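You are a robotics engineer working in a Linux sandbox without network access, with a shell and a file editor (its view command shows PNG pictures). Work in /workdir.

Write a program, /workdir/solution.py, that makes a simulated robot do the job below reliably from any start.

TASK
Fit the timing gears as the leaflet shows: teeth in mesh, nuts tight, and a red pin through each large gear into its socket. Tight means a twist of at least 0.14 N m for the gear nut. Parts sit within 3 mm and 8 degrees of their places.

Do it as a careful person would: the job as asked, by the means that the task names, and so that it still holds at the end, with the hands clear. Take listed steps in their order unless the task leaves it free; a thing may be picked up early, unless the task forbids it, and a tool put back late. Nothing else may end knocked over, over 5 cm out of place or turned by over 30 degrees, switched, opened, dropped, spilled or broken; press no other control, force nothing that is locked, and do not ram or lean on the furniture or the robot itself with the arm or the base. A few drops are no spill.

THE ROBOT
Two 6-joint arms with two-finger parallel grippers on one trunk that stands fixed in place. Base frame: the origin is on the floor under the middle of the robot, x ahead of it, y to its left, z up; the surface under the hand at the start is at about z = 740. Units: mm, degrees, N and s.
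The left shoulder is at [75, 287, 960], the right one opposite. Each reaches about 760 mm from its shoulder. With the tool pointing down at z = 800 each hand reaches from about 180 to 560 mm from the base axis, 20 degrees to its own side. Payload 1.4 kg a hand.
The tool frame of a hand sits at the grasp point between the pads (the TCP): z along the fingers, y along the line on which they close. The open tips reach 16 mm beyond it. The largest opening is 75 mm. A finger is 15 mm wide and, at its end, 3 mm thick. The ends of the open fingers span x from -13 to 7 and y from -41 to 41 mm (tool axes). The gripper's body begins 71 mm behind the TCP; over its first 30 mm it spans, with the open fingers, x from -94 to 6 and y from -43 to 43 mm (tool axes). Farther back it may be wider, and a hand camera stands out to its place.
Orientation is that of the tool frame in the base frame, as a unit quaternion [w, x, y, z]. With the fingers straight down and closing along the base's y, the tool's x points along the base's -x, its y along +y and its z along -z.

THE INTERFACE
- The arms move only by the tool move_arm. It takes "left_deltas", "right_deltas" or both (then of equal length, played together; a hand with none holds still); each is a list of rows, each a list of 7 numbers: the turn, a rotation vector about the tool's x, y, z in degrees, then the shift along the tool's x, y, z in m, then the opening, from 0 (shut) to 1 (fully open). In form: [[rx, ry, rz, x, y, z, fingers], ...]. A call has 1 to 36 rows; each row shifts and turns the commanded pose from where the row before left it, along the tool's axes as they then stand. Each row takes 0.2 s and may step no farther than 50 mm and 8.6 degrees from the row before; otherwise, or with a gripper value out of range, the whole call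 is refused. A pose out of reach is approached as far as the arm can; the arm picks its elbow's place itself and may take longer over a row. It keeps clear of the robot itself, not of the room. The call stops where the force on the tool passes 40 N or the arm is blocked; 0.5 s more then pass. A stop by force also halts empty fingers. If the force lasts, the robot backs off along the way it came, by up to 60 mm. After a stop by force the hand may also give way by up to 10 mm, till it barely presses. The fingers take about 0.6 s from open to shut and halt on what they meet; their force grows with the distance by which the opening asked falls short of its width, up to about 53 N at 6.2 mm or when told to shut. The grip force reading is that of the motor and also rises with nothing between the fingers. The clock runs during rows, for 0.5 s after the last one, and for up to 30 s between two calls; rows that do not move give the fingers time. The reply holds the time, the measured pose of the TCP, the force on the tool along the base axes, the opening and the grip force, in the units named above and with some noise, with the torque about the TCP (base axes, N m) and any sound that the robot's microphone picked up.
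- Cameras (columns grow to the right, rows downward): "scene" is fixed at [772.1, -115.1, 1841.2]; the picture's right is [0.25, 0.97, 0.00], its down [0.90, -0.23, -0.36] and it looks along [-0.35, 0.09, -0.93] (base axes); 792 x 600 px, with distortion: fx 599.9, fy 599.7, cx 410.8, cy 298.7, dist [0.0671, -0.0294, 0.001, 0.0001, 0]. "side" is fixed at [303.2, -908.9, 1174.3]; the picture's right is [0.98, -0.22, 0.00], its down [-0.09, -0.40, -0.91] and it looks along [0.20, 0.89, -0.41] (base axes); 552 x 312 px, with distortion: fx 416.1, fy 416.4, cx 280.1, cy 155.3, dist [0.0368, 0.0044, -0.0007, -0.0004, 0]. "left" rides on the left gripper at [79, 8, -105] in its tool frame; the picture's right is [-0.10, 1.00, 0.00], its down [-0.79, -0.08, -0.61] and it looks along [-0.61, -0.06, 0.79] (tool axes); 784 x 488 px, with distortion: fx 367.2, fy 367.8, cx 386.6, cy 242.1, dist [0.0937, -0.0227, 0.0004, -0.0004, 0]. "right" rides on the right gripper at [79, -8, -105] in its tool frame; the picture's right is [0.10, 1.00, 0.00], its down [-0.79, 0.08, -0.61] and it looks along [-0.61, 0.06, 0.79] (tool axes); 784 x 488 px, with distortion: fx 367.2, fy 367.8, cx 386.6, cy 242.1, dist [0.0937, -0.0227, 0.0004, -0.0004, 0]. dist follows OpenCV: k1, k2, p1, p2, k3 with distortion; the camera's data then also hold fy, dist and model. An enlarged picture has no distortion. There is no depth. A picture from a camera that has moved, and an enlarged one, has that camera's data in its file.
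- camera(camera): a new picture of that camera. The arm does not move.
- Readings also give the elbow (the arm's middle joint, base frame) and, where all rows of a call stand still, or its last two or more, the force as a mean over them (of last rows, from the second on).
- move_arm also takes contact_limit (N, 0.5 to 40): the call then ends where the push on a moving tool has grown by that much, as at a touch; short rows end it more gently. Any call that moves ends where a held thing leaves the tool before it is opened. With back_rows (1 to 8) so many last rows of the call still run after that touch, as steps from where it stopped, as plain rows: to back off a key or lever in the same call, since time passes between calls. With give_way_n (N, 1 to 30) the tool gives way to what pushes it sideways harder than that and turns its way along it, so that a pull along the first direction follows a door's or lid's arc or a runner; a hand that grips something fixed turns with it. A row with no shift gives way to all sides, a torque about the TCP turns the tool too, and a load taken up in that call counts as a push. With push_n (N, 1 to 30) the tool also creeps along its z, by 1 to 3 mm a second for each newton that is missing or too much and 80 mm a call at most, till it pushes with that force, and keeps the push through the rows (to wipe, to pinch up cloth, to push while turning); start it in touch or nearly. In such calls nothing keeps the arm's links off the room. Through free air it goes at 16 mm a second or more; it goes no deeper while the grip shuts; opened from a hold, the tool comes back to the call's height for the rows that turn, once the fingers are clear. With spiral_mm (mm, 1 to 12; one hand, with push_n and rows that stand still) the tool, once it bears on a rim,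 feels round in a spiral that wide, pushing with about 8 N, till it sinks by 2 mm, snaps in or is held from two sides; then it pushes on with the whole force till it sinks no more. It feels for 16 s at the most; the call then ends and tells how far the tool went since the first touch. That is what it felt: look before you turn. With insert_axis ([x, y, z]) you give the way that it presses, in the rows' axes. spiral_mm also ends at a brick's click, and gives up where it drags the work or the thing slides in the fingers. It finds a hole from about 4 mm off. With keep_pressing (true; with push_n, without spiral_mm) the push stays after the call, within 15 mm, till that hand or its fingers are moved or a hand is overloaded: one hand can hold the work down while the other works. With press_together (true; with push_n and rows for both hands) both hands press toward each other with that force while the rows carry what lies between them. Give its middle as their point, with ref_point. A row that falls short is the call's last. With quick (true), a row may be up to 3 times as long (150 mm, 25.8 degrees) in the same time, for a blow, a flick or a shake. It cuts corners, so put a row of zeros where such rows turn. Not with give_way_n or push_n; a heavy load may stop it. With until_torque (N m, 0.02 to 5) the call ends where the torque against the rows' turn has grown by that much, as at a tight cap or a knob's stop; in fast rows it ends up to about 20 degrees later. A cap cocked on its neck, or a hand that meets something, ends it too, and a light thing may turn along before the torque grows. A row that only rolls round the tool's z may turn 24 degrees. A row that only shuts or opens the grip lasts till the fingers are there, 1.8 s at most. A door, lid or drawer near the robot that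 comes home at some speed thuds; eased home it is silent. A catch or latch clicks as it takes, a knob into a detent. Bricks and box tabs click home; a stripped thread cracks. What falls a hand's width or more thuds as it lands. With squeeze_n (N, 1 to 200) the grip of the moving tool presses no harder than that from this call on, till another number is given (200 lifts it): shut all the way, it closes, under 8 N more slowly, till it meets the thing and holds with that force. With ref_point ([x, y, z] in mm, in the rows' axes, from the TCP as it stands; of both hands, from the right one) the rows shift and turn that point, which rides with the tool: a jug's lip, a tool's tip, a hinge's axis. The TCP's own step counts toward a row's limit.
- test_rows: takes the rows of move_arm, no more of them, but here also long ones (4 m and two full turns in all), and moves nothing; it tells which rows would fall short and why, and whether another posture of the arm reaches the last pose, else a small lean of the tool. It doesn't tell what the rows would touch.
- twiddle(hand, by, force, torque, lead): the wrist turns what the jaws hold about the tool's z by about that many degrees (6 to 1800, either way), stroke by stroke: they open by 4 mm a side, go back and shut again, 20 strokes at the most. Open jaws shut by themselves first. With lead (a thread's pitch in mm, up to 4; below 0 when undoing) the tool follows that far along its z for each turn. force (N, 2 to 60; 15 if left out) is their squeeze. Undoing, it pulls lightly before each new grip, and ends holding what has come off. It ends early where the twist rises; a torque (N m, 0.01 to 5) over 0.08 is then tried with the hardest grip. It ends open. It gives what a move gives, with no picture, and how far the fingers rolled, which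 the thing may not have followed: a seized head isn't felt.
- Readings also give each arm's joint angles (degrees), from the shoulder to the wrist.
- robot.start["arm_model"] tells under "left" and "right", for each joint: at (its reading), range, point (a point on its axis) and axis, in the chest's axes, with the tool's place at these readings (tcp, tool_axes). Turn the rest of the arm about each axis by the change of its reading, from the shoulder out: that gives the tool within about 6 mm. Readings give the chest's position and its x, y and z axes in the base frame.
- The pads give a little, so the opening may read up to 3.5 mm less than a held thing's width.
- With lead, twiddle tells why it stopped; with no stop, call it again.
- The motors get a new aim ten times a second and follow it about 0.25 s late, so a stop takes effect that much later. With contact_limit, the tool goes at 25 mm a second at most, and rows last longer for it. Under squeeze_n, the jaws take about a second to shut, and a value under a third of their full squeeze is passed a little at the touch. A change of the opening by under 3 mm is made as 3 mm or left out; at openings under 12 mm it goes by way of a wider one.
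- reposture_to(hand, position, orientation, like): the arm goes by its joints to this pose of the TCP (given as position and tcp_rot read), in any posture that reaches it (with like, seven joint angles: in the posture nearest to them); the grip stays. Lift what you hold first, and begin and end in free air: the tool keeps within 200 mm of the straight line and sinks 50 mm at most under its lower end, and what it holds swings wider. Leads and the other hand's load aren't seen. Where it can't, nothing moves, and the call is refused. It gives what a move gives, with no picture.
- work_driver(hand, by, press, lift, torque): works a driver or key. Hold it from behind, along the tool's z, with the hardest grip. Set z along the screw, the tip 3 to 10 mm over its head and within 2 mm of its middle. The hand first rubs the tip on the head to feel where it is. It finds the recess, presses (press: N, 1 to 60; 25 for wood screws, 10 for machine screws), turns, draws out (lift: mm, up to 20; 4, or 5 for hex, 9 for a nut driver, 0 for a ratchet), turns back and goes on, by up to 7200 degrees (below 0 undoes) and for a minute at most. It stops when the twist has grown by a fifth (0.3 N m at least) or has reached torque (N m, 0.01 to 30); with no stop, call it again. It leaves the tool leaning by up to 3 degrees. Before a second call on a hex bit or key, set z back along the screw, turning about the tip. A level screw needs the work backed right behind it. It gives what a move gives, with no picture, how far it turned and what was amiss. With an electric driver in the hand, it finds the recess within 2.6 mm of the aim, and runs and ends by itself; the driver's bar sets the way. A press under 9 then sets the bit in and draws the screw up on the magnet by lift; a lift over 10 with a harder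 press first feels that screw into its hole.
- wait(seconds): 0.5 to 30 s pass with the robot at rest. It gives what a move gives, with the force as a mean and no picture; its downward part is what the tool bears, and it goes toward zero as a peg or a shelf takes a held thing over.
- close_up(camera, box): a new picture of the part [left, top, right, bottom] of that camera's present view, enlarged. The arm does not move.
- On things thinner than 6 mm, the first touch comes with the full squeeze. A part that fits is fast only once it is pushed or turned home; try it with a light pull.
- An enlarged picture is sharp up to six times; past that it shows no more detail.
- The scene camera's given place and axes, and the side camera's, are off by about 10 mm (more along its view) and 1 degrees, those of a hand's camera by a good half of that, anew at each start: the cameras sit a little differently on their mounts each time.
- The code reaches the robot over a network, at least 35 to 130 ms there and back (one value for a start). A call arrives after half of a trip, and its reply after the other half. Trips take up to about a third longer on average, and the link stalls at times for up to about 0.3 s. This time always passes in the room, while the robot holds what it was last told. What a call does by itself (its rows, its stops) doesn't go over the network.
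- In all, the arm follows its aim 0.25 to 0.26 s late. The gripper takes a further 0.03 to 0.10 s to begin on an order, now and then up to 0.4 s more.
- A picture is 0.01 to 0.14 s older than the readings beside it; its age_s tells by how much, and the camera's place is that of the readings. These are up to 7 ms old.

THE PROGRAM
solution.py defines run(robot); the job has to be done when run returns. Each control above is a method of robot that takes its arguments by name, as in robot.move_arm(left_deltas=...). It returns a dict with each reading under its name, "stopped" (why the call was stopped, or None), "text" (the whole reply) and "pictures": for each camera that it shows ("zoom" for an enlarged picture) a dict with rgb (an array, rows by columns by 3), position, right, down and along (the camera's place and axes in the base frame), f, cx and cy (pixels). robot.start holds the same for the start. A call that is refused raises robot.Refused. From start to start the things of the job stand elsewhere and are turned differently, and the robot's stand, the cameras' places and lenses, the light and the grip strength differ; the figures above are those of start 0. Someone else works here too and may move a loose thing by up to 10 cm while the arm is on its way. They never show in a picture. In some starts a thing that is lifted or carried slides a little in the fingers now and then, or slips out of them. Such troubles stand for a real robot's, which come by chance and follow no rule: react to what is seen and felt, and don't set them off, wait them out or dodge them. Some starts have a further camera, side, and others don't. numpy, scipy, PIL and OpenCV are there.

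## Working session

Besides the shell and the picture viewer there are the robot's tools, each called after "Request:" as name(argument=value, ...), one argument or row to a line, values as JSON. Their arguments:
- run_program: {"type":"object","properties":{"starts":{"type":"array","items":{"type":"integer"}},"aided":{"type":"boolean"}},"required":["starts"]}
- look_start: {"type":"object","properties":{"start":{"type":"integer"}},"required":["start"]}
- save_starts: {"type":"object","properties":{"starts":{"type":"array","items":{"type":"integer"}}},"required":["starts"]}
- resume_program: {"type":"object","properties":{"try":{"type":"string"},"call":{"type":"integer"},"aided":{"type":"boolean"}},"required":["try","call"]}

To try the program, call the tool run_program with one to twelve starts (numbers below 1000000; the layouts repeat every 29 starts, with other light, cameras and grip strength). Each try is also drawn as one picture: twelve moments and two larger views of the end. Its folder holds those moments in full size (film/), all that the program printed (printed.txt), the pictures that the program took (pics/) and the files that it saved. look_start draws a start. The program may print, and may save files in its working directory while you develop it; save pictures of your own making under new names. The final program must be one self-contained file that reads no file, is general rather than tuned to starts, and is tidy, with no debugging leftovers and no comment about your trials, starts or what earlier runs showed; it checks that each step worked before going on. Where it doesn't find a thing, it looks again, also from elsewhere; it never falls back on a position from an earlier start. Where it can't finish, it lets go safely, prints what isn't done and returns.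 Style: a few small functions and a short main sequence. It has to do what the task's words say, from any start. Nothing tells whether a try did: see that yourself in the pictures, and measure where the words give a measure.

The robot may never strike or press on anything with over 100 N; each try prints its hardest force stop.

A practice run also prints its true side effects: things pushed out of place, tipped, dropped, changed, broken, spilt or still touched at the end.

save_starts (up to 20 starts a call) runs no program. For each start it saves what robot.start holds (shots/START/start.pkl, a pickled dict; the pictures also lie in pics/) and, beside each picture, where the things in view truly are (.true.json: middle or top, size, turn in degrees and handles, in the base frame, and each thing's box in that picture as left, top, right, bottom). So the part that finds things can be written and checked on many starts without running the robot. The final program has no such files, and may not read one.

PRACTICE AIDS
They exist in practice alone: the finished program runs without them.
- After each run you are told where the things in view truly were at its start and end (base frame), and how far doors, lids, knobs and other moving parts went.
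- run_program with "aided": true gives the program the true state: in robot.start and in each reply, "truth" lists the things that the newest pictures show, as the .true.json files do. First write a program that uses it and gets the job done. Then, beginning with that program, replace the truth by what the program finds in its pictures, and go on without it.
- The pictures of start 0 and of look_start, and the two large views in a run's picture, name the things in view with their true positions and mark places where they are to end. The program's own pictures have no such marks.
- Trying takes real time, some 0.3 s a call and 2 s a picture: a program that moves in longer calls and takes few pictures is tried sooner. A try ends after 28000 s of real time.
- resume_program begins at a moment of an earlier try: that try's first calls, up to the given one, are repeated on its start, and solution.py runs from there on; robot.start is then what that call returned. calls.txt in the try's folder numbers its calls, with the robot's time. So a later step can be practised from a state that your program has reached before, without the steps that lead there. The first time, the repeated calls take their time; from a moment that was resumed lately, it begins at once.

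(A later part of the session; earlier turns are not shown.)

```bash
cd /workdir; cat src/d_vision.py src/e_camera.py
```

```text
# ---------------------------------------------------------------- vision

GOOD_FIT = 0.45  # the share of a shape's edges that a picture has to show
FIXED = [0.1] * 3 + [0.03] * 3  # how far a thing may be from a pose that is known


class View:
    """An enlarged picture, in which shapes are fitted to the edges. M is a thing's pose in the camera's frame."""

    def __init__(self, picture):
        self.rgb, self.f = np.asarray(picture['rgb']), picture['f']
        self.centre = np.array([picture['cx'], picture['cy']])
        self.size = np.array(self.rgb.shape[1::-1])
        axes = Rotation.from_matrix(np.array([picture[k] for k in ('right', 'down', 'along')]).T)
        self.given = pose(axes.as_matrix(), np.array(picture['position']) - TABLE * Z)
        self.covered = np.zeros(self.rgb.shape[:2], np.uint8)
        self.cache = {}

    def pixels(self, points):
        return points[..., :2] / np.maximum(points[..., 2:], 5) * self.f + self.centre

    def cover(self, points, margin=1.0):
        """Leaves out what lies behind the hull of these points."""
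        hull = cv2.convexHull(np.round(self.pixels(points)).astype(np.int32))
        cv2.fillConvexPoly(self.covered, hull, 1)
        cv2.polylines(self.covered, [hull], True, 1, 3 + int(2 * margin * self.f / max(points[:, 2].mean(), 100)))

    def shows(self, points):
        uv = self.pixels(points)
        inside = (uv > 4).all(-1) & (uv < self.size - 5).all(-1) & (points[..., 2] > 20)
        u, v = np.moveaxis(np.clip(uv, 0, self.size - 1).astype(int), -1, 0)
        return inside & (self.covered[v, u] == 0)

    def colours(self, points):
        u, v = self.pixels(points[self.shows(points)]).round().astype(int).T
        return cv2.blur(self.rgb, (3, 3))[v, u].astype(float)

    def gradients(self, shrink, blur):
        if (shrink, blur) not in self.cache:
            small = cv2.resize(self.rgb, None, fx=1 / shrink, fy=1 / shrink, interpolation=cv2.INTER_AREA)
            tone = cv2.GaussianBlur(16 * np.sqrt(small.astype(np.float32) + 8), (0, 0), blur)
            self.cache[shrink, blur] = cv2.Sobel(tone, -1, 1, 0) / 8, cv2.Sobel(tone, -1, 0, 1) / 8
        return self.cache[shrink, blur]

    def grain(self, shrink):
        """The direction of the edges as a doubled angle (cosine, sine), fading where they are faint."""
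        if shrink not in self.cache:
            gx, gy = self.gradients(shrink, 0.7)
            power = (gx * gx + gy * gy).sum(2) + 30
            self.cache[shrink] = np.dstack([(gx * gx - gy * gy).sum(2) / power, 2 * (gx * gy).sum(2) / power])
        return self.cache[shrink]

    def outline(self, shape, M, screen):
        """The visible edge points of a shape, with their normals in the picture."""
        eye = inv(M)[:3, 3]
        points, tangents = shape.edges(eye)
        keep = self.shows(apply(M, points))
        keep[keep] = ~hidden(points[keep], eye, shape.rings) & ~screen(points[keep])
        seen = apply(M, points[keep])
        along = self.pixels(seen + 0.1 * tangents[keep] @ M[:3, :3].T) - self.pixels(seen)
        return points[keep], along[:, ::-1] * [1, -1] / (norm(along, axis=1, keepdims=True) + 1e-9)

    def motion(self, M, points):
        """The pixels of the points, and how they move with a nudge of the thing."""
        uv = self.pixels(apply(M, points))
        return uv, np.stack([self.pixels(apply(M @ nudge(0.01 * e), points)) - uv for e in np.eye(6)], -1) / 0.01

    def nearest_edges(self, uv, normals, reach):
        """For each point: how far along its normal the picture has an edge, and how clear that is."""
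        steps = np.arange(-np.ceil(reach) - 1, np.ceil(reach) + 1.1, 0.5)
        at = (uv[:, None] + steps[:, None] * normals[:, None]).astype(np.float32)
        gx, gy = (cv2.remap(g, at, None, cv2.INTER_CUBIC) for g in self.gradients(1, 1.0 if reach < 5 else 1.6))
        nx, ny = normals[:, None, :1], normals[:, None, 1:]
        edge = norm(gx * nx + gy * ny, axis=-1) - norm(gx * ny - gy * nx, axis=-1)
        before, middle, after = edge[:, :-2], edge[:, 1:-1], edge[:, 2:]
        peaks = np.where((middle >= before) & (middle > after) & (middle > 1), middle, 0)
        best = (np.sqrt(peaks) * np.exp(-1.4 * (steps[1:-1] / reach) ** 2)).argmax(1)
        a, b, c, peak = (values[np.arange(len(uv)), best] for values in (before, middle, after, peaks))
        fraction = np.clip(0.25 * (a - c) / np.minimum(a - 2 * b + c, -1e-6), -0.5, 0.5)
        return steps[best + 1] + fraction, np.minimum(peak / 6, 1)

    def search(self, shape, M, spread, screen):
        """A rough search within the covariance spread: (score, pose, step in pixels, the spread that is left)."""
        points, normals = self.outline(shape, M, screen)
        if len(points) < 20:
            return -1.0, M, 1, spread
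        every = len(points) // 300 + 1
        points, normals = points[::every], normals[::every]
        uv, moves = self.motion(M, points)
        modes = moves @ np.linalg.cholesky(spread)
        reach = 3 * norm(modes.mean(0), 2) + 4
        bends = modes - modes.mean(0)
        _, sizes, ways = np.linalg.svd(bends.reshape(-1, 6) / np.sqrt(len(uv)), full_matrices=False)
        step = int(np.clip(max(reach / 24, sizes[0] / 4, self.f / norm(M[:3, 3]) / 2.5) + 0.5, 1, 8))
        half = int(min(reach / step, 40))
        pad = half + 30
        padded = np.pad(self.grain(step), ((pad, pad), (pad, pad), (0, 0)))
        windows = np.lib.stride_tricks.sliding_window_view(padded, (2 * half + 1,) * 2, (0, 1))
        wanted = np.c_[normals[:, 0] ** 2 - normals[:, 1] ** 2, 2 * normals.prod(1)].astype(np.float32) / len(uv)
        offsets = np.stack(np.meshgrid(*[np.arange(-half, half + 1) * step] * 2), -1)
        penalty = 0.04 * (offsets ** 2).sum(-1) / reach ** 2
        counts = [min(int(2.5 * size / (1.2 * step) + 0.5), 7) for size in sizes[:2]]
        best = -1.0, uv
        for amounts in itertools.product(*[np.arange(-n, n + 1) * 2.5 / (n + 0.5) for n in counts]):
            bent = uv + bends @ (amounts @ ways[:2])
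            u, v = np.clip(np.round((bent + 0.5) / step - 0.5).astype(int) + 30, 0, np.array(windows.shape[1::-1]) - 1).T
            scores = np.tensordot(wanted, windows[v, u], 2) - penalty - 0.004 * np.dot(amounts, amounts)
            if scores.max() > best[0]:
                best = scores.max(), bent + offsets.reshape(-1, 2)[scores.argmax()]
        found = M
        for _ in range(2):
            uv, moves = self.motion(found, points)
            moves, trust = moves.reshape(-1, 6), 4 / len(uv) / step ** 2
            left = inv(trust * moves.T @ moves + inv(spread))
            pull = trust * moves.T @ (best[1] - uv).ravel() - inv(spread) @ twist(inv(M) @ found)
            found = found @ nudge(left @ pull)
        return best[0], found, step, left

    def fit(self, shape, M, spread, screen):
        """The pose near M at which the shape lies best on the edges: (score, pose, information matrix)."""
        score, found, step, left = self.search(shape, M, spread, screen)
        if step > 3:
            score, found, step, _ = self.search(shape, found, inv(inv(9 * left) + inv(spread)), screen)
        for k, reach in enumerate([2 * step + 2, 2 * step + 1, step + 2, step + 1.5, 2, 2]):
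            if k % 3 == 0:
                points, normals = self.outline(shape, found, screen)
            if score < 0 or len(points) < 20:
                return 0.0, M, np.zeros((6, 6))
            uv, moves = self.motion(found, points)
            gaps, clear = self.nearest_edges(uv, normals, reach)
            moves, change = (moves * normals[..., None]).sum(1), np.zeros(6)
            home = inv(spread) @ twist(inv(M) @ found)
            for _ in range(5):
                weights = clear / (1 + ((gaps - moves @ change) / (0.3 * reach)) ** 2) * (2 / reach) ** 3
                information = moves.T @ (moves * weights[:, None])
                change = np.linalg.solve(information + inv(spread), moves.T @ (weights * gaps) - home)
            found = found @ nudge(change)
        return np.mean(clear * (abs(gaps - moves @ change) < 0.9)), found, information


class Camera:
    """A camera whose true pose is learnt from what it sees: pose(x), for errors x with covariance P."""

    def __init__(self, robot, name):
        self.robot, self.name = robot, name
        picture = robot.start['pictures'][name]
        self.whole, self.barrel = View(picture), picture.get('dist', [0])[0]
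        self.x, self.P = np.zeros(6), np.diag(np.square([8, 8, 14, 1, 1, 1.0]))

    def pose(self, x=None):
        return self.whole.given @ nudge(self.x if x is None else x)

    def look(self, point, radius):
        """An enlarged picture of the ball of this radius around a point."""
        seen, size = apply(inv(self.pose()), point), self.whole.size
        ray = seen[:2] / max(seen[2], 20)
        middle = self.whole.centre + self.whole.f * ray * (1 + self.barrel * min(ray @ ray, 1))
        half = size / 2 * np.clip(2 * radius * self.whole.f * (1 + ray @ ray) / max(norm(seen), 20) / size[1], 1 / 6, 1)
        middle = np.clip(middle, half, size - half)
        box = [float(v) for v in (*(middle - half), *(middle + half))]
        return View(self.robot.close_up(camera=self.name, box=box)['pictures']['zoom'])

    def locate(self, view, shape, guesses, sigma, rings=(), held=False):
        """Fits a shape that is expected at one of the guesses, give or take sigma, among the rings: (score, pose).

        The poses lie in the world, or in the tool's frame if the thing is held. A good fit calibrates the camera.
        """
        eye, count = self.eye if held else self.pose, len(self.x)
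        start, P = np.r_[self.x, np.zeros(6)], block_diag(self.P, np.diag(np.square(sigma)))
        fits, here = [], self.pose()
        for guess in guesses:
            def place(x, guess=guess, middle=shift(apply(guess, shape.points.mean(0)))):
                return inv(eye(x[:count])) @ middle @ nudge(x[count:]) @ inv(middle) @ guess

            def screen(points, T=here @ place(start)):
                return hidden(apply(T, points), here[:3, 3], np.reshape(rings, (-1, 6)))
            G = slope(place, start)
            fits.append((*view.fit(shape, place(start), G @ P @ G.T + 1e-4 * np.eye(6), screen), place))
        score, found, information, place = max(fits, key=lambda fit: fit[0])
        information = information @ inv(np.eye(6) + np.diag(np.square([0.1] * 3 + [0.05] * 3)) @ information)
        x = start
        for _ in range(2):
            G = slope(place, x)
            gain = P @ G.T @ information @ inv(np.eye(6) + G @ P @ G.T @ information)
            x = start + gain @ (twist(inv(place(x)) @ found) + G @ (x - start))
        if score >= GOOD_FIT:
            P = P - gain @ G @ P
            self.x, self.P = x[:count], (P + P.T)[:count, :count] / 2
        return score, eye(x[:count]) @ place(x)
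```

```bash
cd /workdir; cat src/f_arm.py src/g_survey.py
```

```text
# ---------------------------------------------------------------- the arms

LINKS = [(0, 0, 0), (20, 0, 0), (0, 0, 264), (-60, 0, 245), (0, 0, 74.1), (0, 0, 0)]
TOOL = np.array([44, 0, 166.2])
LIMITS = np.array([[-148, -88, 21, -88, 2, -118], [173, 118, 175, 88, 178, 118]], float)
FRICTION = np.array([0.17, 0.38, 0.19, 0.14, 0.18, 0.21])  # degrees by which a joint trails its aim
SOFTNESS = np.array([0.72, 0.72, 0.72, 1.4, 5.7, 5.7])  # degrees by which a joint yields to 1 N m

# What is learnt of an arm: where its base is; each joint's zero, sag, play and passing error; its camera's mount.
BASE, ZERO, SAG, PLAY, PASSING, MOUNT = slice(0, 3), *(slice(k, k + 6) for k in range(3, 33, 6))
PASSING_SIGMA = np.array([0.1, 0.06, 0.08, 0.12, 0.15, 0.15])
ARM_MEAN = np.r_[[0] * 9, 0, 0.05, 0.05, 0.1, 0.1, 0, 0.15, 0, 0, 0, 0.1, 0.1, [0] * 12]
ARM_SIGMA = np.r_[25, 25, 2, [2.2] * 6, 0.01, 0.08, 0.1, 0.3, 0.3, 0.3, 0.1, 0.03, 0.05, 0.05, 0.15, 0.15,
                  PASSING_SIGMA, 4, 4, 6, 0.4, 0.4, 0.4]


def tool_turn(yaw, pitch):
    """The fingers point down, tipped toward yaw by pitch, and close along a level line."""
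    return rot(Z, yaw) @ rot(Y, 180 - pitch)


def leverage(joints, point):
    """The torque on each joint from a weight of 1 N at the point."""
    arms, axes = point - joints[:, 0], joints[:, 1]
    return (arms[:, 0] * axes[:, 1] - arms[:, 1] * axes[:, 0]) / 1000


class Arm(Camera):
    """An arm and its camera. Poses are true ones in the world; q are the joint angles as the motors read them."""

    def __init__(self, robot, name):
        super().__init__(robot, name)
        self.side = 1 if name == 'left' else -1
        self.root = np.array([60, 300 * self.side, 960 - TABLE])
        self.axes = np.array([-self.side * Z, Y, Y, Y, -self.side * X, -self.side * Z])
        self.x, self.P = ARM_MEAN.copy(), np.diag(ARM_SIGMA ** 2)
        self.lean, self.droop, self.load = np.zeros(6), np.zeros(3), 0.0
        self.order = self.read(robot.start)
        self.q, self.opening = self.solve(self.order), min(self.width, 75)
        self.mount = inv(self.order) @ self.whole.given
        self.terms = self.error_terms(self.q, self.lean)
        self.part, self.hold = None, np.eye(4)  # what the hand holds, and its pose in the tool's frame

    def chain(self, q):
        """The tool's pose, and each joint's place and axis."""
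        R, p, joints = np.eye(3), self.root, []
        for link, axis, angle in zip(LINKS, self.axes, q - [0, 0, 0, 0, 90, 0]):
            p, R = p + R @ link, R @ rot(axis, angle)
            joints.append((p, R @ axis))
        return pose(R, p + R @ TOOL), np.array(joints)

    def solve(self, T):
        """The joint angles of the nominal arm for tool poses; out of reach, the elbow is straight."""
        wrist = T[..., :3, 3] - T[..., :3, :3] @ TOOL - self.root
        swing = np.arctan2(wrist[..., 1], wrist[..., 0])
        cos, sin = np.cos(swing)[..., None], np.sin(swing)[..., None]
        out, across = cos * T[..., 0, :3] + sin * T[..., 1, :3], cos * T[..., 1, :3] - sin * T[..., 0, :3]
        pitch = np.arctan2(out[..., 2], T[..., 2, 2]) % (2 * np.pi)
        r, z = norm(wrist[..., :2], axis=-1) - 20 - 74.1 * np.sin(pitch), wrist[..., 2] - 74.1 * np.cos(pitch)
        upper, fore = 264, np.hypot(245, 60)
        bend = np.arccos(np.clip((r * r + z * z - upper ** 2 - fore ** 2) / (2 * upper * fore), -1, 1))
        shoulder = np.arctan2(r, z) - np.arctan2(fore * np.sin(bend), upper + fore * np.cos(bend))
        elbow = bend + np.arctan2(60, 245)
        side, roll = np.arcsin(np.clip(-across[..., 2], -1, 1)), np.arctan2(across[..., 0], across[..., 1])
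        angles = [-self.side * swing, shoulder, elbow, pitch - shoulder - elbow, -self.side * side, -self.side * roll]
        return np.degrees(np.stack(angles, -1)) + [0, 0, 0, 0, 90, 0]

    def error_terms(self, q, lean):
        """The matrix that gives the joints' errors from x."""
        T, joints = self.chain(q)
        places = joints[:, 0]
        weights = [(1, 15, places[1:3].mean(0)), (2, 10, places[2:4].mean(0)), (3, 9, places[4]),
                   (5, 7, places[5] + 80 * T[:3, 2]), (5, self.load, T[:3, 3])]
        torques = sum(weight * leverage(joints, at) * (np.arange(6) <= last) for last, weight, at in weights)
        terms = np.zeros((6, len(self.x)))
        terms[:, ZERO] = terms[:, PASSING] = np.eye(6)
        terms[:, SAG], terms[:, PLAY] = np.diag(torques), -np.diag(lean)
        return terms

    def tool(self, x=None):
        x = self.x if x is None else x
        return shift(x[BASE]) @ self.chain(self.q + self.terms @ x)[0]

    def eye(self, x=None):
        """The camera's pose in the tool's frame."""
        return self.mount @ nudge((self.x if x is None else x)[MOUNT])

    def pose(self, x=None):
        return self.tool(x) @ self.eye(x)

    def held(self):
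        return self.tool() @ self.hold

    def lowest(self, T):
        """The height of what hangs lowest with the tool at T."""
        tips = [(0, y, 16) for y in (-self.opening / 2, self.opening / 2)]
        load = [apply(self.hold, hull) for hull in self.part.hulls()] if self.part else []
        return apply(T, np.vstack([tips, *load]))[:, 2].min()

    def readings_for(self, T):
        """The readings at which the tool, coming from where it is, is truly at T."""
        true = self.solve(shift(-self.x[BASE]) @ T)
        lean = np.clip(self.lean + (true - self.q - self.terms @ self.x) / 0.15, -1, 1)
        return true - self.error_terms(true, lean) @ self.x

    def read(self, reply):
        w, *xyz = reply[self.name + '_tcp_rot']
        self.width = reply[self.name + '_width']
        return pose(Rotation.from_quat([*xyz, w]).as_matrix(), np.array(reply[self.name + '_position']) - TABLE * Z)

    def moved(self, path):
        """Notes that the joints have gone along this path."""
        travel = 0
        for q in path:
            self.lean = np.clip(self.lean + (q - self.q) / 0.15, -1, 1)
            travel, self.q = travel + abs(q - self.q), q
        fade = np.ones(len(self.x))
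        fade[PASSING] = np.exp(-travel / 10 - 0.3 * np.minimum(travel, 0.5))
        self.x, self.P = fade * self.x, np.outer(fade, fade) * self.P
        self.P[PASSING, PASSING] += np.diag(PASSING_SIGMA ** 2 * (1 - fade[PASSING] ** 2))
        self.terms = self.error_terms(self.q, self.lean)

    def look(self, point, radius):
        view = super().look(point, radius)
        self.moved([self.solve(view.given @ inv(self.mount))])
        for block in finger_blocks(self.width):
            view.cover(apply(inv(self.eye()), block))
        view.cover(apply(inv(self.eye()), list(itertools.product((6, -94), (-70, 70), (-55, -75)))))
        return view

    def aim(self, q):
        """Where to aim the soft joints so that they come to q, bearing the load; a load below 0 presses down."""
        T, joints = self.chain(q)
        return q - SOFTNESS * self.load * leverage(joints, apply(T, 12 * Z))

    def order_to(self, q):
        """The rows that bring the commanded pose to these joint angles."""
        goal = shift(self.droop) @ self.chain(q)[0]
        step, self.order = twist(inv(self.order) @ goal), goal
        count = int(max(norm(step[:3]) / 48, norm(step[3:]) / 8.4)) + 1
        ways = [rot(step[3:], -k / count) @ step[:3] / count / 1000 for k in range(count)]
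        return [[float(v) for v in (*step[3:] / count, *way, self.opening / 75)] for way in ways]

    def rows(self, path, start=None):
        """Rows along a path of readings, with each joint aimed ahead by as much as friction holds it back."""
        rows, push, before = [], np.zeros(6), self.q if start is None else start
        for q in path:
            push, before = np.clip(push + (q - before) / 0.08, -1, 1), q
            rows += self.order_to(self.aim(q) + FRICTION * push)
        return rows

    def rest(self, count):
        return [[0, 0, 0, 0, 0, 0, float(self.opening / 75)]] * count

    def send(self, rows, path=(), **options):
        """Runs the rows; tells whether they ran to their end."""
        for first in range(0, len(rows), 36):
            reply = self.robot.move_arm(**{self.name + '_deltas': rows[first:first + 36]}, **options)
            reading = self.read(reply)
            cut_short = bool(reply['stopped']) or 'out of reach' in reply['text']
            if cut_short:
                break
        self.moved([*([] if cut_short else path[:-1]), self.solve(reading)])
        if cut_short:
            self.order = reading
        return not cut_short

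    def follow(self, path, free=True, rest=0, **options):
        """Goes along a path of readings. In free air, what the joints fall short by is made up for from then on."""
        done = self.send(self.rows(path) + self.rest(rest), path, **options)
        if done and free:
            self.droop += 0.3 * (self.chain(path[-1])[0] - self.chain(self.q)[0])[:3, 3]
        return done

    def sweep(self, start, goal, stride=32.0, turn=6.5):
        """A straight path in joint space, cut into rows."""
        poses = [self.chain(q)[0] for q in np.linspace(start, goal, 7)]
        steps = [twist(inv(a) @ b) for a, b in zip(poses, poses[1:])]
        count = 6 * max(max(norm(step[:3]) / stride, norm(step[3:]) / turn) for step in steps)
        return list(np.linspace(start, goal, int(count) + 2)[1:])

    def line(self, start, goal, stride=15.0, turn=6.0):
        """A straight path of the tool, cut into rows."""
        spin, way = twist(inv(start) @ goal)[3:], goal[:3, 3] - start[:3, 3]
        count = int(max(norm(way) / stride, norm(spin) / turn)) + 1
        return [self.readings_for(pose(start[:3, :3] @ rot(spin, k / count), start[:3, 3] + way * k / count))
                for k in range(1, count + 1)]

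    def go(self, T, stride=15.0, **options):
        return self.follow(self.line(self.tool(), T, stride), **options)

    def settle(self, T, within, tries=4):
        """Goes to T and corrects till the fingertips are that near it; half as near will do in height."""
        for _ in range(tries):
            if norm((apply(self.tool(), 12 * Z) - apply(T, 12 * Z)) * [1, 1, 0.5]) < within:
                return True
            self.go(T)
        return False

    def grip(self, opening, rest=3, **options):
        self.opening = opening
        self.send(self.rest(rest), **options)


# ---------------------------------------------------------------- the bench and what lies on it

CELL, LEVEL = 0.8, 14.0  # the top view's mm per pixel, and the height of its plane


class TopView(View):
    """The table as seen from straight above, put together from enlarged pictures of one camera."""

    def __init__(self, camera, spots, radius):
        views = [camera.look(spot, radius) for spot in spots]
        self.camera, self.eye, self.cache = camera, camera.pose(), {}
        self.corner = np.min(spots, 0) + [-radius, -radius, LEVEL]
        cells = np.indices(((np.ptp(spots, axis=0)[:2] + 2 * radius) / CELL).astype(int)).transpose(1, 2, 0)
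        points = apply(inv(self.eye), self.corner + CELL * cells @ np.eye(2, 3)).astype(np.float32)
        self.rgb, best = np.zeros(points.shape, np.uint8), np.ones(points.shape[:2])
        for view in views:
            uv = view.pixels(points).astype(np.float32)
            outward = abs(2 * uv / view.size - 1).max(-1) + cv2.remap(view.covered, uv, None, cv2.INTER_NEAREST)
            better = outward < best
            self.rgb[better], best[better] = cv2.remap(view.rgb, uv, None, cv2.INTER_LINEAR)[better], outward[better]
        self.seen = best < 1
        self.sort_colours()

    def sort_colours(self):
        """Tells the green of the table, blue and red apart, whatever the camera's colour cast."""
        smooth = cv2.blur(self.rgb, (3, 3)) + np.float32(6)
        tint = np.log(smooth[..., 1:2] / smooth[..., ::2])
        samples = tint[self.seen][::50]
        tint -= samples[np.argsort(samples.sum(1))[len(samples) * 6 // 10:len(samples) * 8 // 10 + 1]].mean(0)
        self.table, self.blue = (self.seen & (norm(tint - at, axis=2) < r) for at, r in ((0, 0.16), ((0, -0.28), 0.12)))
        self.red = self.seen & (tint[..., 0] < -0.6) & (tint[..., 1] < 0.2)

    def point(self, cells, z):
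        """The points at height z that these cells show."""
        eye = self.camera.pose()
        rays = apply(eye @ inv(self.eye), self.corner + CELL * np.asarray(cells) @ np.eye(2, 3)) - eye[:3, 3]
        return eye[:3, 3] + rays * (z - eye[2, 3]) / rays[..., 2:]

    def around(self, image, cell, radius):
        """The image's values on a circle."""
        cells = cell + polar(radius / CELL, np.arange(0, 360, 10))[:, :2]
        return image[tuple(np.clip(cells, 0, np.array(image.shape[:2]) - 1).round().astype(int).T)]

    def matches(self, shape, level, turns, shrink=1):
        """Where the shape's edges of this level lie along the picture's, best first: (cell, turn)."""
        keep, grain, scores = abs(shape.points[:, 2] - level) < 1, self.grain(shrink), []
        half = int(norm(shape.points[keep, :2], axis=1).max() / CELL / shrink) + 2
        for turn in turns:
            points, (dx, dy, _) = shape.points[keep] @ rot(Z, -turn), (shape.tangents[keep] @ rot(Z, -turn)).T
            kernel = np.zeros((2 * half + 1, 2 * half + 1, 2), np.float32)
            cells = np.round(points[:, :2] / CELL / shrink).astype(int) + half
            np.add.at(kernel, tuple(cells.T), np.c_[dx * dx - dy * dy, -2 * dx * dy] / len(cells))
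            scores.append(sum(cv2.filter2D(grain[..., k], -1, kernel[..., k]) for k in (0, 1)))
        best, turn = np.max(scores, 0), np.argmax(scores, 0)
        peaks = np.argwhere((best == cv2.dilate(best, np.ones((half, half)))) & (best > 0.45 * best.max()))
        peaks = sorted(map(tuple, peaks), key=lambda peak: -best[peak])
        return [((np.array(peak) + 0.5) * shrink - 0.5, turns[turn[peak]]) for peak in peaks]

    def blobs(self, mask, least, most):
        """The patches of a mask whose area lies within bounds: (cell, direction of the long axis)."""
        _, labels, stats, _ = cv2.connectedComponentsWithStats(mask.astype(np.uint8))
        for label in np.flatnonzero((least < stats[:, -1] * CELL ** 2) & (stats[:, -1] * CELL ** 2 < most)):
            cells = np.argwhere(labels == label)
            yield cells.mean(0), bearing(np.linalg.eigh(np.cov(cells.T))[1][:, 1])

    def sightings(self, kind):
        """For each cell that may show such a part, the poses that it may have."""
        if kind is PIN:
            for cell, direction in self.blobs(self.red, 70, 900):
                lying = [upright(self.point(cell, 7), direction + turn) @ pose(rot(Y, 90), -38 * X) for turn in (0, 180)]
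                yield cell, [shift(self.point(cell, 42) - 42 * Z), *lying]
            return
        for cell, turn in self.matches(kind.shape, kind.face, np.arange(5) * kind.period / 5 if kind.period else [0]):
            base = RACK_TOP if kind is WASHER and self.around(self.blue, cell, 20).mean() > 0.1 else 0
            if self.around(self.blue, cell, 0.7 * kind.radius).mean() < 0.5:
                yield cell, [upright(self.point(cell, base + kind.face) - kind.face * Z, turn)]

    def ground(self, known):
        """What stands on the table besides the known rings, as rings, and its free places (x, y, room)."""
        step, disc = 15, cv2.getStructuringElement(cv2.MORPH_ELLIPSE, (7, 7))
        table, blue, seen = (cv2.blur(mask.astype(np.float32), (9, 9))[::step, ::step] > 0.5
                             for mask in (self.table, self.blue, self.seen))
        _, labels, stats, _ = cv2.connectedComponentsWithStats(table.astype(np.uint8))
        table = labels == 1 + stats[1:, -1].argmax()
        points = self.point(step * np.indices(table.shape).transpose(1, 2, 0), 5)[..., :2]
        other = np.maximum.accumulate(table) & ~table & (gap(points, known) > 10)
        tall = cv2.morphologyEx((other | ~seen).astype(np.uint8), cv2.MORPH_OPEN, disc) * seen
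        tops = np.where(tall, 2.7 * step * CELL * np.cumsum(tall, 0), 16 * (blue & other))
        room = cv2.distanceTransform(np.pad(table, 1).astype(np.uint8), cv2.DIST_L2, 5)[1:-1, 1:-1] * step * CELL
        clutter = [(*at, -1, 7, 0, top) for at, top in zip(points[tops > 0], tops[tops > 0])]
        return clutter, np.dstack([points, room])[::4, ::4].reshape(-1, 3)


def gap(points, rings):
    """How far each point is from the nearest ring, seen from above."""
    rings = np.reshape(rings, (-1, 6))
    return (norm(points[..., None, :2] - rings[:, :2], axis=-1) - rings[:, 3]).min(-1)


class Bench:
    """What is known of the work: the case's pose, the loose parts, the fitted ones, and what else is in the way."""

    def __init__(self, robot):
        self.scene, self.arms = Camera(robot, 'scene'), [Arm(robot, 'left'), Arm(robot, 'right')]
        self.case, self.loose, self.fitted, self.clutter, self.places = None, [], {}, [], np.zeros((0, 3))
        self.setbacks = 0  # how often the present step has gone wrong

    def parts(self):
        return [*self.loose, *self.fitted.values()]

    def missing(self, kind):
        return kind.count - sum(part.kind is kind for part in self.parts())

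    def on_case(self, rings):
        return [(*apply(self.case, [x, y, 0])[:2], *rest) for x, y, *rest in rings]

    def rings(self, but=None):
        """The case's studs and the parts, but for one and for what is in a hand."""
        others = [part for part in self.parts() if part not in (but, *(arm.part for arm in self.arms))]
        return self.on_case(CASE.rings) + [ring for part in others for ring in part.rings()]

    def tray(self):
        """Rings that hold the case's floor and rim."""
        return self.on_case([(*at, -1, 62 if name in SOCKETS else 42, 0, 17) for name, at in STUDS.items()]
                            + [(x, y, -1, 42, 0, 17) for x, y in ((45, 0), (-20, 45), (-20, -45))])

    def seats(self, at, z, yaws=range(0, 360, 10)):
        return np.array([self.case @ upright((*at, z), yaw) for yaw in yaws])


def turned_to_hole(view, eye, T):
    """A large gear's pose, turned by whole teeth so that its x axis runs through the red ring round its hole."""
    poses, redness = [T @ upright((0, 0, 0), turn) for turn in np.arange(0, 359, LARGE.period)], []
    for turned in poses:
        red, green, _ = view.colours(apply(inv(eye) @ turned, polar(5.9, np.arange(0, 360, 15), FACE) + PIN_CIRCLE * X)).T
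        redness.append(np.sum(red + 6 > 1.5 * (green + 6)))
    return poses[np.argmax(redness)] if max(redness) > 6 else T


def inspect(bench, camera, part, sigma, guesses=None):
    """Looks at a part that lies within sigma (across, up, tilt) of its pose, or of a guess, and notes its pose."""
    kind, (across, up, tilt), guesses = part.kind, sigma, guesses or [part.T]
    view = camera.look(part.middle(), max(kind.radius, kind.height / 2) + 10 + 3 * across)
    turns = np.array([0, 1, -1]) * kind.period / 3 if kind.period else [0]
    guesses = [guess @ upright((0, 0, 0), turn) for guess in guesses for turn in turns]
    spin = 5 if max(map(tilt_of, guesses)) > 60 else kind.period / 12 + 0.01
    score, T = camera.locate(view, kind.shape, guesses, [across, across, up, tilt, tilt, spin], bench.rings(part))
    if score < GOOD_FIT:
        raise Trouble(f'the {kind.name} is not where it should be')
    if kind.period:
        turn = yaw_of(inv(part.T) @ T)
        T = T @ upright((0, 0, 0), wrap(turn, kind.period) - turn)
    part.T = turned_to_hole(view, camera.pose(), T) if kind is LARGE else T
    return score


def inspect_loose(bench, camera, part, across, guesses=None):
    """The same for a part that rests somewhere; a washer may have tipped off its post."""
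    if part.kind is not WASHER:
        on_table = gap(part.middle(), bench.tray()) > 0
        return inspect(bench, camera, part, (across, 0.2, 0.1) if on_table else (across, 3, 3), guesses)
    flat = upright(part.middle() - 2 * Z, yaw_of(part.T))
    tipped = [about(part.middle(), rot(polar(1, way), 30)) @ flat for way in range(0, 360, 90)]
    return inspect(bench, camera, part, (across, across, across), [part.T, flat, *tipped] if across > 3 else None)


def find_case(bench, top):
    for cell, turn in top.matches(CASE, 16.6, np.arange(-180, 180, 4), 3)[:3]:
        guess = upright(top.point(cell, 16.6) - 16.6 * Z, turn)
        view = top.camera.look(guess[:3, 3], 160)
        score, T = top.camera.locate(view, CASE, [guess], [20, 20, 0.1, 0.03, 0.03, 2])
        if score >= GOOD_FIT:
            bench.case = upright(T[:3, 3] * [1, 1, 0], yaw_of(T))
            top.camera.locate(view, CASE, [bench.case], FIXED)
            return


def find_parts(bench, top):
    """Takes a closer look at whatever on the table resembles a missing part."""
    for kind in KINDS:
        looks = bench.missing(kind) + 4
        for cell, guesses in top.sightings(kind) if bench.missing(kind) else ():
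            part = Part(kind, guesses[0])
            beside = top.around(top.table, cell, kind.radius + 14)
            if beside.mean() < 0.25 or gap(top.point(cell, LEVEL), bench.rings() + bench.tray()) < 3:
                continue
            with suppress(Trouble):
                if inspect_loose(bench, top.camera, part, 4, guesses) > 0.55:
                    inner, outer = (top.around(top.rgb, cell, radius) for radius in (0.75 * kind.radius, kind.radius + 14))
                    part.shade = np.median(inner) / np.median(outer[beside])
                    bench.loose.append(part)
            looks -= 1
            if not looks or not bench.missing(kind):
                break


def survey(bench):
    """With the arms out of the way, finds all that the scene camera shows."""
    for part in list(bench.loose):
        try:
            inspect_loose(bench, bench.scene, part, 2)
        except Trouble:
            bench.loose.remove(part)
    top = TopView(bench.scene, [(x, y, 0) for x in (340, 640) for y in (-480, -160, 160, 480)], 200)
    if bench.case is None:
        find_case(bench, top)
    if bench.case is not None:
        find_parts(bench, top)
        bench.clutter, bench.places = top.ground(bench.rings() + bench.tray())
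```

```bash
cd /workdir; cat src/h_plan.py src/i_skills.py
```

```text
# ---------------------------------------------------------------- planning

CARRY = 78.0  # the height at which what hangs lowest clears the studs and the standing pins
PITCHES = [-40, -25, -12, 0, 8, 16, 24, 30, 35, 40, 44, 48, 51, 53, 55, 56, 57, 58]
OPEN_TO_TAKE, OPEN_TO_LEAVE = 14, 7
BEAM = 150, 425, 95  # the upper front corner of the beam that bears the arms


def grasp_pose(pinch, yaw, pitch):
    """The tool's pose with its fingertips at height pinch on the z axis."""
    R, lean = tool_turn(yaw, pitch), np.sin(np.radians(pitch))
    return pose(R, (pinch + (FINGER_FRONT - 3 * lean) * abs(lean)) * Z - R @ [3 * lean, 0, 16])


def grasps_for(kind, T, floor=0.0):
    """The tool poses, in its frame, that grip a part which lies at T over a floor, and what speaks against each."""
    if tilt_of(T) > 60:
        frame = inv(T) @ upright(apply(T, (kind.pinch + 2) * Z), bearing(T[:3, 2]))
        yaws, pinch, highest = (0, 180), -4.5, -2
    else:
        frame, yaws, pinch, highest = np.eye(4), range(0, 360, 10), kind.pinch, max(kind.height - 3, 1)
    grasps, faults = [], []
    for yaw, pitch in itertools.product(yaws, PITCHES):
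        height = max(pinch, max(floor + 0.5, 2.4 * (pitch - 53)) - (T @ frame)[2, 3])  # keeps the camera off the table
        if height <= highest:
            grasps.append(frame @ grasp_pose(height, yaw, pitch))
            faults.append((np.degrees((T @ grasps[-1])[2, 1]) / 5) ** 2 + (kind is NUT) * (wrap(yaw, 60) / 5) ** 2)
    return np.array(grasps), np.array(faults)


def strain(arm, T):
    """How awkward tool poses are for the arm; infinite where its joints can't take them."""
    q = arm.solve(shift(-arm.x[BASE]) @ T) - arm.x[ZERO]
    spare = np.minimum(q - LIMITS[0], LIMITS[1] - q).min(-1)
    cost = (q[..., 5] / 60) ** 2 + ((q[..., 4] - 90) / 40) ** 2 + ((180 - tilt_of(T)) / 24) ** 2
    return np.where(spare < 3, np.inf, cost + 30 / np.maximum(spare, 3))


def effort(arm, places, grasps):
    """The strain of coming straight down to a part at each of the places, with each of the grasps."""
    raised = places.copy()
    raised[..., 2, 3] = CARRY + 3
    return np.maximum(*(strain(arm, T[..., None, :, :] @ grasps) for T in (places, raised)))


def clear_of_body(arm, T):
    """How far the hand at T keeps from the robot's beam and from the arm's own base."""
    read = arm.chain(arm.solve(shift(-arm.x[BASE]) @ T) - arm.x[ZERO])[0]
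    points = apply(read, [(-36, 0, -40), (79, 0, -105), (0, 0, 0)]) * [1, arm.side, 1]
    return min(*norm(np.maximum(points - BEAM, 0), axis=1) - (88, 44, 43), norm(points[1] - (60, 300, 208)) - 100)


class Room:
    """The room round a hand at this opening, which may touch one part, and reach down beside a washer's post."""

    def __init__(self, bench, arm, opening, part=None):
        fingers = [np.linspace(block[:4], block[4:], 5).reshape(-1, 3) for block in finger_blocks(opening)]
        body = list(itertools.product(np.linspace(-94, 6, 6), np.linspace(-43, 43, 5), [-71]))
        camera = apply(arm.mount, list(itertools.product((-12, 0, 12), (-12, 0, 12), (-23, -11, 1))))
        self.fingers = np.vstack(fingers + [(rim[::4] + rim[3::4]) / 2 for rim in fingers])
        self.arm, self.body = arm, np.vstack([body, camera])
        clutter = [ring for ring in bench.clutter if ring[5] > 16 or not part or part.kind is not WASHER]
        self.rings = np.array(bench.rings(part) + bench.tray() + clutter)

    def crowding(self, T):
        """How near the hand at T comes to other things, the table and the robot; infinite where it is too near."""
        fingers, body, rings = apply(T, self.fingers), apply(T, self.body), self.rings
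        points, room = np.vstack([fingers, body]), min(10, body[:, 2].min() + 4.5)
        if T[0, 3] < 400:
            room = min(room, *(clear_of_body(self.arm, shift(lift * Z) @ T) for lift in (0, CARRY)))
        near = (rings[:, 5] > points[:, 2].min() - 10) & (norm(rings[:, :2] - T[:2, 3], axis=1) < rings[:, 3] + 170)
        x, y, _, radius, _, top = rings[near].T
        room = np.maximum(np.hypot(points[:, :1] - x, points[:, 1:2] - y) - radius, points[:, 2:] - top).min(initial=room)
        return np.inf if room < 1.5 or fingers[:, 2].min() < 0 else 20 / room - 2


def best_goal(bench, arm, part, grasps, goals, costs=0):
    """The best (cost, grasp, goal) to put a part down with, given what each goal and grasp cost beforehand."""
    room = Room(bench, arm, part.kind.width + OPEN_TO_LEAVE, part)
    costs, best = costs + effort(arm, goals, grasps), (np.inf, None, None)
    for index in np.argsort(costs, None)[:2000]:
        goal, grasp = divmod(index, len(grasps))
        if costs[goal, grasp] >= best[0]:
            break
        cost = costs[goal, grasp] + room.crowding(goals[goal] @ grasps[grasp])
        if cost < best[0]:
            best = cost, grasps[grasp], goals[goal]
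    return best


def best_move(bench, part, goals, later=0):
    """The best (cost, grasp, goal, arm) to take a part to a goal with, given what each goal costs later on."""
    moves, on_case = [], gap(part.middle(), bench.tray()) < 0
    grasps, faults = grasps_for(part.kind, part.T, on_case * part.T[2, 3])
    faults += bench.setbacks * np.random.default_rng(bench.setbacks).uniform(0, 3, len(faults))  # try another way
    for arm in bench.arms:
        costs, room = faults + effort(arm, part.T, grasps), Room(bench, arm, part.kind.width + OPEN_TO_TAKE, part)
        for k in np.flatnonzero(costs < np.inf):
            costs[k] += room.crowding(part.T @ grasps[k])
        usable = costs < np.inf
        moves.append((*best_goal(bench, arm, part, grasps[usable], goals, costs[usable] + later), arm))
    return min(moves, key=lambda move: move[0])


def stance_of(kind, T):
    """The pose in which a part that is held or lies like T rests on the table's origin."""
    if tilt_of(T) < 60:
        return np.eye(4)
    return pose(rot(Y, 90) @ rot(Z, -bearing(-T[2, :2])), (-kind.height / 2, 0, kind.radius))


def resting_poses(bench, part, stance):
    """Poses in which the part could rest on a free place of the table, turned every way."""
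    reach = max(part.kind.radius, part.kind.height / 2)
    free = (bench.places[:, 2] > reach + 20) & (gap(bench.places, bench.rings(part)) > reach + 30)
    places = bench.places[free & (norm(bench.places[:, :2] - (400, 0), np.inf, 1) < 400)]
    poses = [upright((x, y, 0), yaw) @ stance for x, y, _ in places for yaw in range(0, 360, 45)]
    return np.reshape(poses, (-1, 4, 4))


def plan_move(bench, part, goals):
    """How to take a part to a goal, or first to a place from where that is easier: (arm, grasp, goal, direct)."""
    moves = [(*best_move(bench, part, goals), True)]
    if moves[0][0] > 14:
        stance = stance_of(part.kind, part.T)
        stops, (grasps, faults) = resting_poses(bench, part, stance), grasps_for(part.kind, stance)
        later = [effort(arm, stops, grasps) + faults + effort(arm, goals, grasps).min(0) for arm in bench.arms]
        moves.append((*best_move(bench, part, stops, np.min(later, (0, 2))[:, None] + 3), False))
    cost, grasp, goal, arm, direct = min(moves, key=lambda move: move[0])
    if cost == np.inf:
        raise Trouble(f'no hand can take the {part.kind.name} to its place')
    return arm, grasp, goal, direct


def plan_strokes(bench, nut):
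    """How to turn a nut down its stud: (arm, pitch, first yaw, last yaw)."""
    ends = np.array([shift((*nut.T[:2, 3], z)) for z in (THREAD_START, NUT_SEAT)])
    plans = []
    for arm, pitch in itertools.product(bench.arms, range(0, 50, 5)):
        yaws, room = bearing(nut.T[:3, 3] - arm.root) + np.arange(-120, 121, 10), Room(bench, arm, 31, nut)
        grasps = np.array([grasp_pose(NUT.pinch, yaw, pitch) for yaw in yaws])
        costs = effort(arm, ends, grasps).max(0)
        for k in np.flatnonzero(costs < np.inf):
            costs[k] += room.crowding(ends[1] @ grasps[k])
        for steps, last in itertools.product((6, 12, 18), range(len(yaws))):
            if last + steps < len(yaws):
                plans.append((costs[last:last + steps + 1].max() + 60 / steps, arm, pitch, yaws[last + steps], yaws[last]))
    cost, *plan = min(plans, key=lambda plan: plan[0])
    if cost == np.inf:
        raise Trouble('no hand can turn the nut')
    return plan


def vantage(bench, arm, point, turn, pitch, height):
    """A tool pose, with the fingertips at this height, from which the arm's camera sees a point; or None."""
    room = Room(bench, arm, 75)
    for pitch in range(pitch, 50, 5):
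        R = tool_turn(bearing(point - arm.root) + turn, pitch)
        eye, ray = R @ arm.mount[:3, 3], R @ arm.mount[:3, :3] @ [0, -0.27, 1]
        T = pose(R, point + ray * (height - 16 * R[2, 2] + eye[2] - point[2]) / ray[2] - eye)
        if strain(arm, T) < 8 and room.crowding(T) < 0.1:
            return T
    return None


# ---------------------------------------------------------------- moving and handling

PARK = np.array([-70.0, -25, 100, 70, 90, 0])


def rise(arm):
    """Goes straight up to carrying height."""
    lack = CARRY - arm.lowest(arm.tool())
    if lack > 6:
        arm.go(shift(lack * Z) @ arm.tool())


def swing(arm, goal):
    """Goes to these readings without sinking on the way, and turns round the base where the hand is drawn in."""
    for _ in range(3):
        rise(arm)
        start, ends = arm.q, [arm.chain(q)[0] for q in (arm.q, goal)]
        outward = norm(ends[1][:2, 3] - arm.root[:2]) > norm(ends[0][:2, 3] - arm.root[:2])
        via = np.r_[goal[0], start[1:]] if outward else np.r_[start[0], goal[1:]]
        path = arm.sweep(start, via) + arm.sweep(via, goal) if abs(goal[0] - start[0]) > 10 else arm.sweep(start, goal)
        floor, poses = min(map(arm.lowest, ends)), [arm.chain(q)[0] for q in path]
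        if arm.follow([np.clip(arm.solve(shift(max(floor - arm.lowest(T), 0) * Z) @ T), *LIMITS) for T in poses]):
            return
        check_grip(arm)
    raise Trouble('the arm is held up')


def park(arm):
    if abs(arm.q - PARK).max() > 5:
        swing(arm, PARK)


def travel(bench, arm, T, opening=None):
    """Parks the other arm, and brings this one to T."""
    for other in bench.arms:
        if other is not arm:
            park(other)
    rise(arm)
    arm.opening = arm.opening if opening is None else opening
    swing(arm, arm.readings_for(T))


def hover(bench, arm, T, opening=None):
    """Brings the arm to carrying height straight above T."""
    travel(bench, arm, shift((CARRY + 2 - arm.lowest(T)) * Z) @ T, opening)


def see_case(bench, arm, at=(0, 0), radius=110):
    """Corrects what is known of the arm's pose by a look at the case."""
    view = arm.look(apply(bench.case, [0.6 * at[0], 0.6 * at[1], 25]), radius)
    for hull in arm.part.hulls() if arm.part else ():
        view.cover(apply(inv(arm.eye()) @ arm.hold, hull))
    return arm.locate(view, CASE, [bench.case], FIXED, bench.rings()[len(CASE.rings):])[0] >= GOOD_FIT


def calibrate(bench, arm):
    """Learns where the arm's camera sits from the fingers, and the joints' errors from views of the case."""
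    for opening in (75, 30):
        arm.grip(opening)
        view = arm.look(apply(arm.tool(), 5 * Z), 45)
        view.covered[:] = 0
        arm.locate(view, finger_outline(arm.width), [np.eye(4)], FIXED, held=True)
    good = 0
    for turn, pitch, height in (35, 15, 150), (-35, 15, 130), (0, 30, 110), (0, 5, 100), (15, 20, 170), (-15, 20, 170):
        T = vantage(bench, arm, bench.case[:3, 3] + 20 * Z, turn, pitch, height)
        if T is not None:
            travel(bench, arm, T, 75)
            good += see_case(bench, arm, radius=150)
        if good == 4:
            return
    if good < 2:
        raise Trouble(f"the {arm.name} hand's camera doesn't find the case")


def check_grip(arm):
    if arm.part and not -3.5 < arm.width - arm.part.kind.width < 2.5:
        raise Trouble(f'the {arm.part.kind.name} is not in the grip')


def see_held(bench, arm):
    """Looks how the part lies in the hand."""
    check_grip(arm)
    kind, fits = arm.part.kind, []
    view = arm.look(apply(arm.held(), kind.height / 2 * Z), max(kind.radius, kind.height / 2) + 14)
    for sigma in (1.5, 0.4, 1.5, 1, 2, 1), (5, 1, 5, 2, 10, 2):
        fits.append(arm.locate(view, kind.shape, [arm.hold], sigma, bench.rings(), held=True))
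        if fits[-1][0] > 0.7:
            break
    score, hold = max(fits, key=lambda fit: fit[0])
    if score < GOOD_FIT:
        raise Trouble(f'the {kind.name} has shifted in the grip')
    arm.hold = hold


def grasp_part(bench, arm, part, grasp):
    """Comes down from above the part and shuts the fingers on it."""
    arm.go(shift((part.kind.height - part.kind.pinch + 8) * Z) @ part.T @ grasp)
    inspect_loose(bench, arm, part, 2)
    arm.go(part.T @ grasp, 8)
    arm.settle(part.T @ grasp, 1.2)
    arm.grip(0, 4)
    arm.part, arm.hold = part, inv(grasp)
    if part.kind is NUT and tilt_of(part.T) < 60:
        arm.hold = arm.hold @ upright((0, 0, 0), wrap(yaw_of(grasp), NUT.period))
    check_grip(arm)


def pick_up(bench, part, goals):
    """Lifts a part, for one of the goals or for a stop on the way there: (arm, goal, direct)."""
    for across in (4, 2):
        arm, grasp, goal, direct = plan_move(bench, part, goals)
        hover(bench, arm, part.T @ grasp, part.kind.width + OPEN_TO_TAKE)
        inspect_loose(bench, arm, part, across)
    grasp_part(bench, arm, part, grasp)
    arm.load = part.kind.weight
    rise(arm)
    see_held(bench, arm)
    return arm, goal, direct


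def over(arm, goal, z):
    """The tool's pose with the held part at height z over its goal."""
    return shift((z - goal[2, 3]) * Z) @ goal @ inv(arm.hold)


def press(arm, poses, force=None):
    """Leads the tool through poses in which it may meet something: with the part's weight off, or with a force."""
    path, start = [], arm.tool()
    arm.load = arm.part.kind.weight if force is None else -force
    for T in poses:
        path, start = path + arm.line(start, T, 3, 2), T
    arm.follow(path, free=False, rest=1)
    check_grip(arm)


def let_go(arm):
    """Takes the load off, opens the fingers a little and rises."""
    if arm.part:
        arm.part.T = arm.held()
    arm.load = 0
    arm.follow([arm.q], free=False)
    arm.grip(min(arm.width + 1 + OPEN_TO_LEAVE, 75))
    arm.part = None
    rise(arm)


def set_down(bench, arm, goal):
    """Puts the held part down on the table."""
    part = arm.part
    hover(bench, arm, goal @ inv(arm.hold))
    with suppress(Trouble):
        see_held(bench, arm)
    arm.go(over(arm, goal, goal[2, 3] + 8))
    press(arm, [over(arm, goal, goal[2, 3] - 1.5)], 0.5)
    let_go(arm)
    part.T = shift((part.T[:3, 3] - goal[:3, 3]) * [1, 1, 0]) @ goal


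def carry(bench, part, goals):
    """Ends with the part in a hand, which can put it down at one of the goals: (arm, goal)."""
    for _ in range(4):
        arm, goal, direct = pick_up(bench, part, goals)
        if direct:
            return arm, goal
        set_down(bench, arm, goal)
    raise Trouble(f'the {part.kind.name} is out of reach')


def bring(bench, kind, goals):
    """Brings a loose part of this kind, the brightest first, above one of the goals on the case: (arm, goal)."""
    if bench.missing(kind) and (kind is LARGE or all(part.kind is not kind for part in bench.loose)):
        raise Trouble(f'a {kind.name} is not to be found')
    part = max((part for part in bench.loose if part.kind is kind), key=lambda part: part.shade * (kind is LARGE))
    if tilt_of(part.T) > 60:
        set_down(bench, *carry(bench, part, resting_poses(bench, part, np.eye(4))))
    arm, goal = carry(bench, part, goals)
    if effort(arm, goal, inv(arm.hold)[None])[0] > 25:
        cost, _, goal = best_goal(bench, arm, part, inv(arm.hold)[None], goals)
        if cost == np.inf:
            raise Trouble(f'the {kind.name} has shifted in the grip')
    hover(bench, arm, goal @ inv(arm.hold))
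    see_held(bench, arm)
    see_case(bench, arm, apply(inv(bench.case), goal[:3, 3]))
    return arm, goal


def height_seen(bench, arm, goal):
    """The height of the held part, after a look at it and at the case."""
    see_held(bench, arm)
    see_case(bench, arm, apply(inv(bench.case), goal[:3, 3]))
    return arm.held()[2, 3]


def sink(bench, arm, goal, rim, radius):
    """Lowers the held part past a rim; if it comes to rest on it, rubs it round. Tells whether it has gone in."""
    steps = np.linspace(0, 1, 28)[1:]
    for offsets in np.zeros((1, 3)), polar(radius * np.sin(np.pi * steps), 1080 * steps):
        press(arm, [shift(offset) @ over(arm, goal, rim - 7) for offset in offsets])
        if arm.held()[2, 3] < rim - 5 or height_seen(bench, arm, goal) < rim - 3:
            return True
    return False


def enter(bench, arm, goal, rim, within):
    """Aims the held part that closely at its goal, and takes it down past a rim."""
    for radius in 2.5, 4, 6:
        arm.go(over(arm, goal, rim + 4), 8)
        height_seen(bench, arm, goal)
        arm.settle(over(arm, goal, rim + 3), within)
        if sink(bench, arm, goal, rim, radius):
            return
    raise Trouble(f"the {arm.part.kind.name} doesn't go in")


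def drive_home(bench, arm, goal):
    """Presses the held part down to its goal, rocking it and bearing down harder for as long as it sticks."""
    for force, rock in (1.5, 0), (2, 3), (3, 7), (7, 4), (13, 4), (20, 4), (26, 4), (32, 4):
        turns = (0, rock, -rock, 0) if rock else (0,)
        press(arm, [goal @ upright(-Z, turn) @ inv(arm.hold) for turn in turns], force)
        if force > 3:
            press(arm, [goal @ inv(arm.hold)], 2)
        if height_seen(bench, arm, goal) < goal[2, 3] + 1.2:
            return
    raise Trouble(f"the {arm.part.kind.name} doesn't go home")


def see_fitted(bench, arm, part):
    """Looks at a part on the case, and returns its pose in the case's frame."""
    see_case(bench, arm, apply(inv(bench.case), part.T[:3, 3]))
    inspect(bench, arm, part, (1 if part.kind is WASHER else 0.4, 2.5, 1))
    return inv(bench.case) @ part.T


def sits(bench, arm, part, seat, leeway):
    """Whether the part is on its seat, as seen from here or else from other places."""
    for turn in None, 25, -25:
        T = turn and vantage(bench, arm, seat, turn, 5, 100)
        if T is not None:
            travel(bench, arm, T, 75)
        part.T = upright(seat, yaw_of(part.T))
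        with suppress(Trouble):
            see_fitted(bench, arm, part)
            if norm(part.T[:3, 3] - seat) < leeway and tilt_of(part.T) < 5:
                part.T = upright((*seat[:2], part.T[2, 3]), yaw_of(part.T))
                return True
    return False


def leave(bench, arm, name, seat, leeway=1.5):
    """Lets go of the part and makes sure that it sits on its seat."""
    part = arm.part
    let_go(arm)
    if not sits(bench, arm, part, seat, leeway):
        raise Trouble(f"the {part.kind.name} doesn't sit in its place")
    bench.loose.remove(part)
    bench.fitted[name] = part


def free_hands(bench):
    """Puts down what the hands hold, opens them and parks the arms."""
    for arm in bench.arms:
        part, arm.load = arm.part, 0
        if part in bench.loose and arm.width > 5:
            with suppress(Trouble):
                rise(arm)
                places = resting_poses(bench, part, stance_of(part.kind, arm.held()))
                cost, _, goal = best_goal(bench, arm, part, inv(arm.hold)[None], places)
                if cost < np.inf:
                    set_down(bench, arm, goal)
        if arm.opening == 0:
            let_go(arm)
        park(arm)
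```

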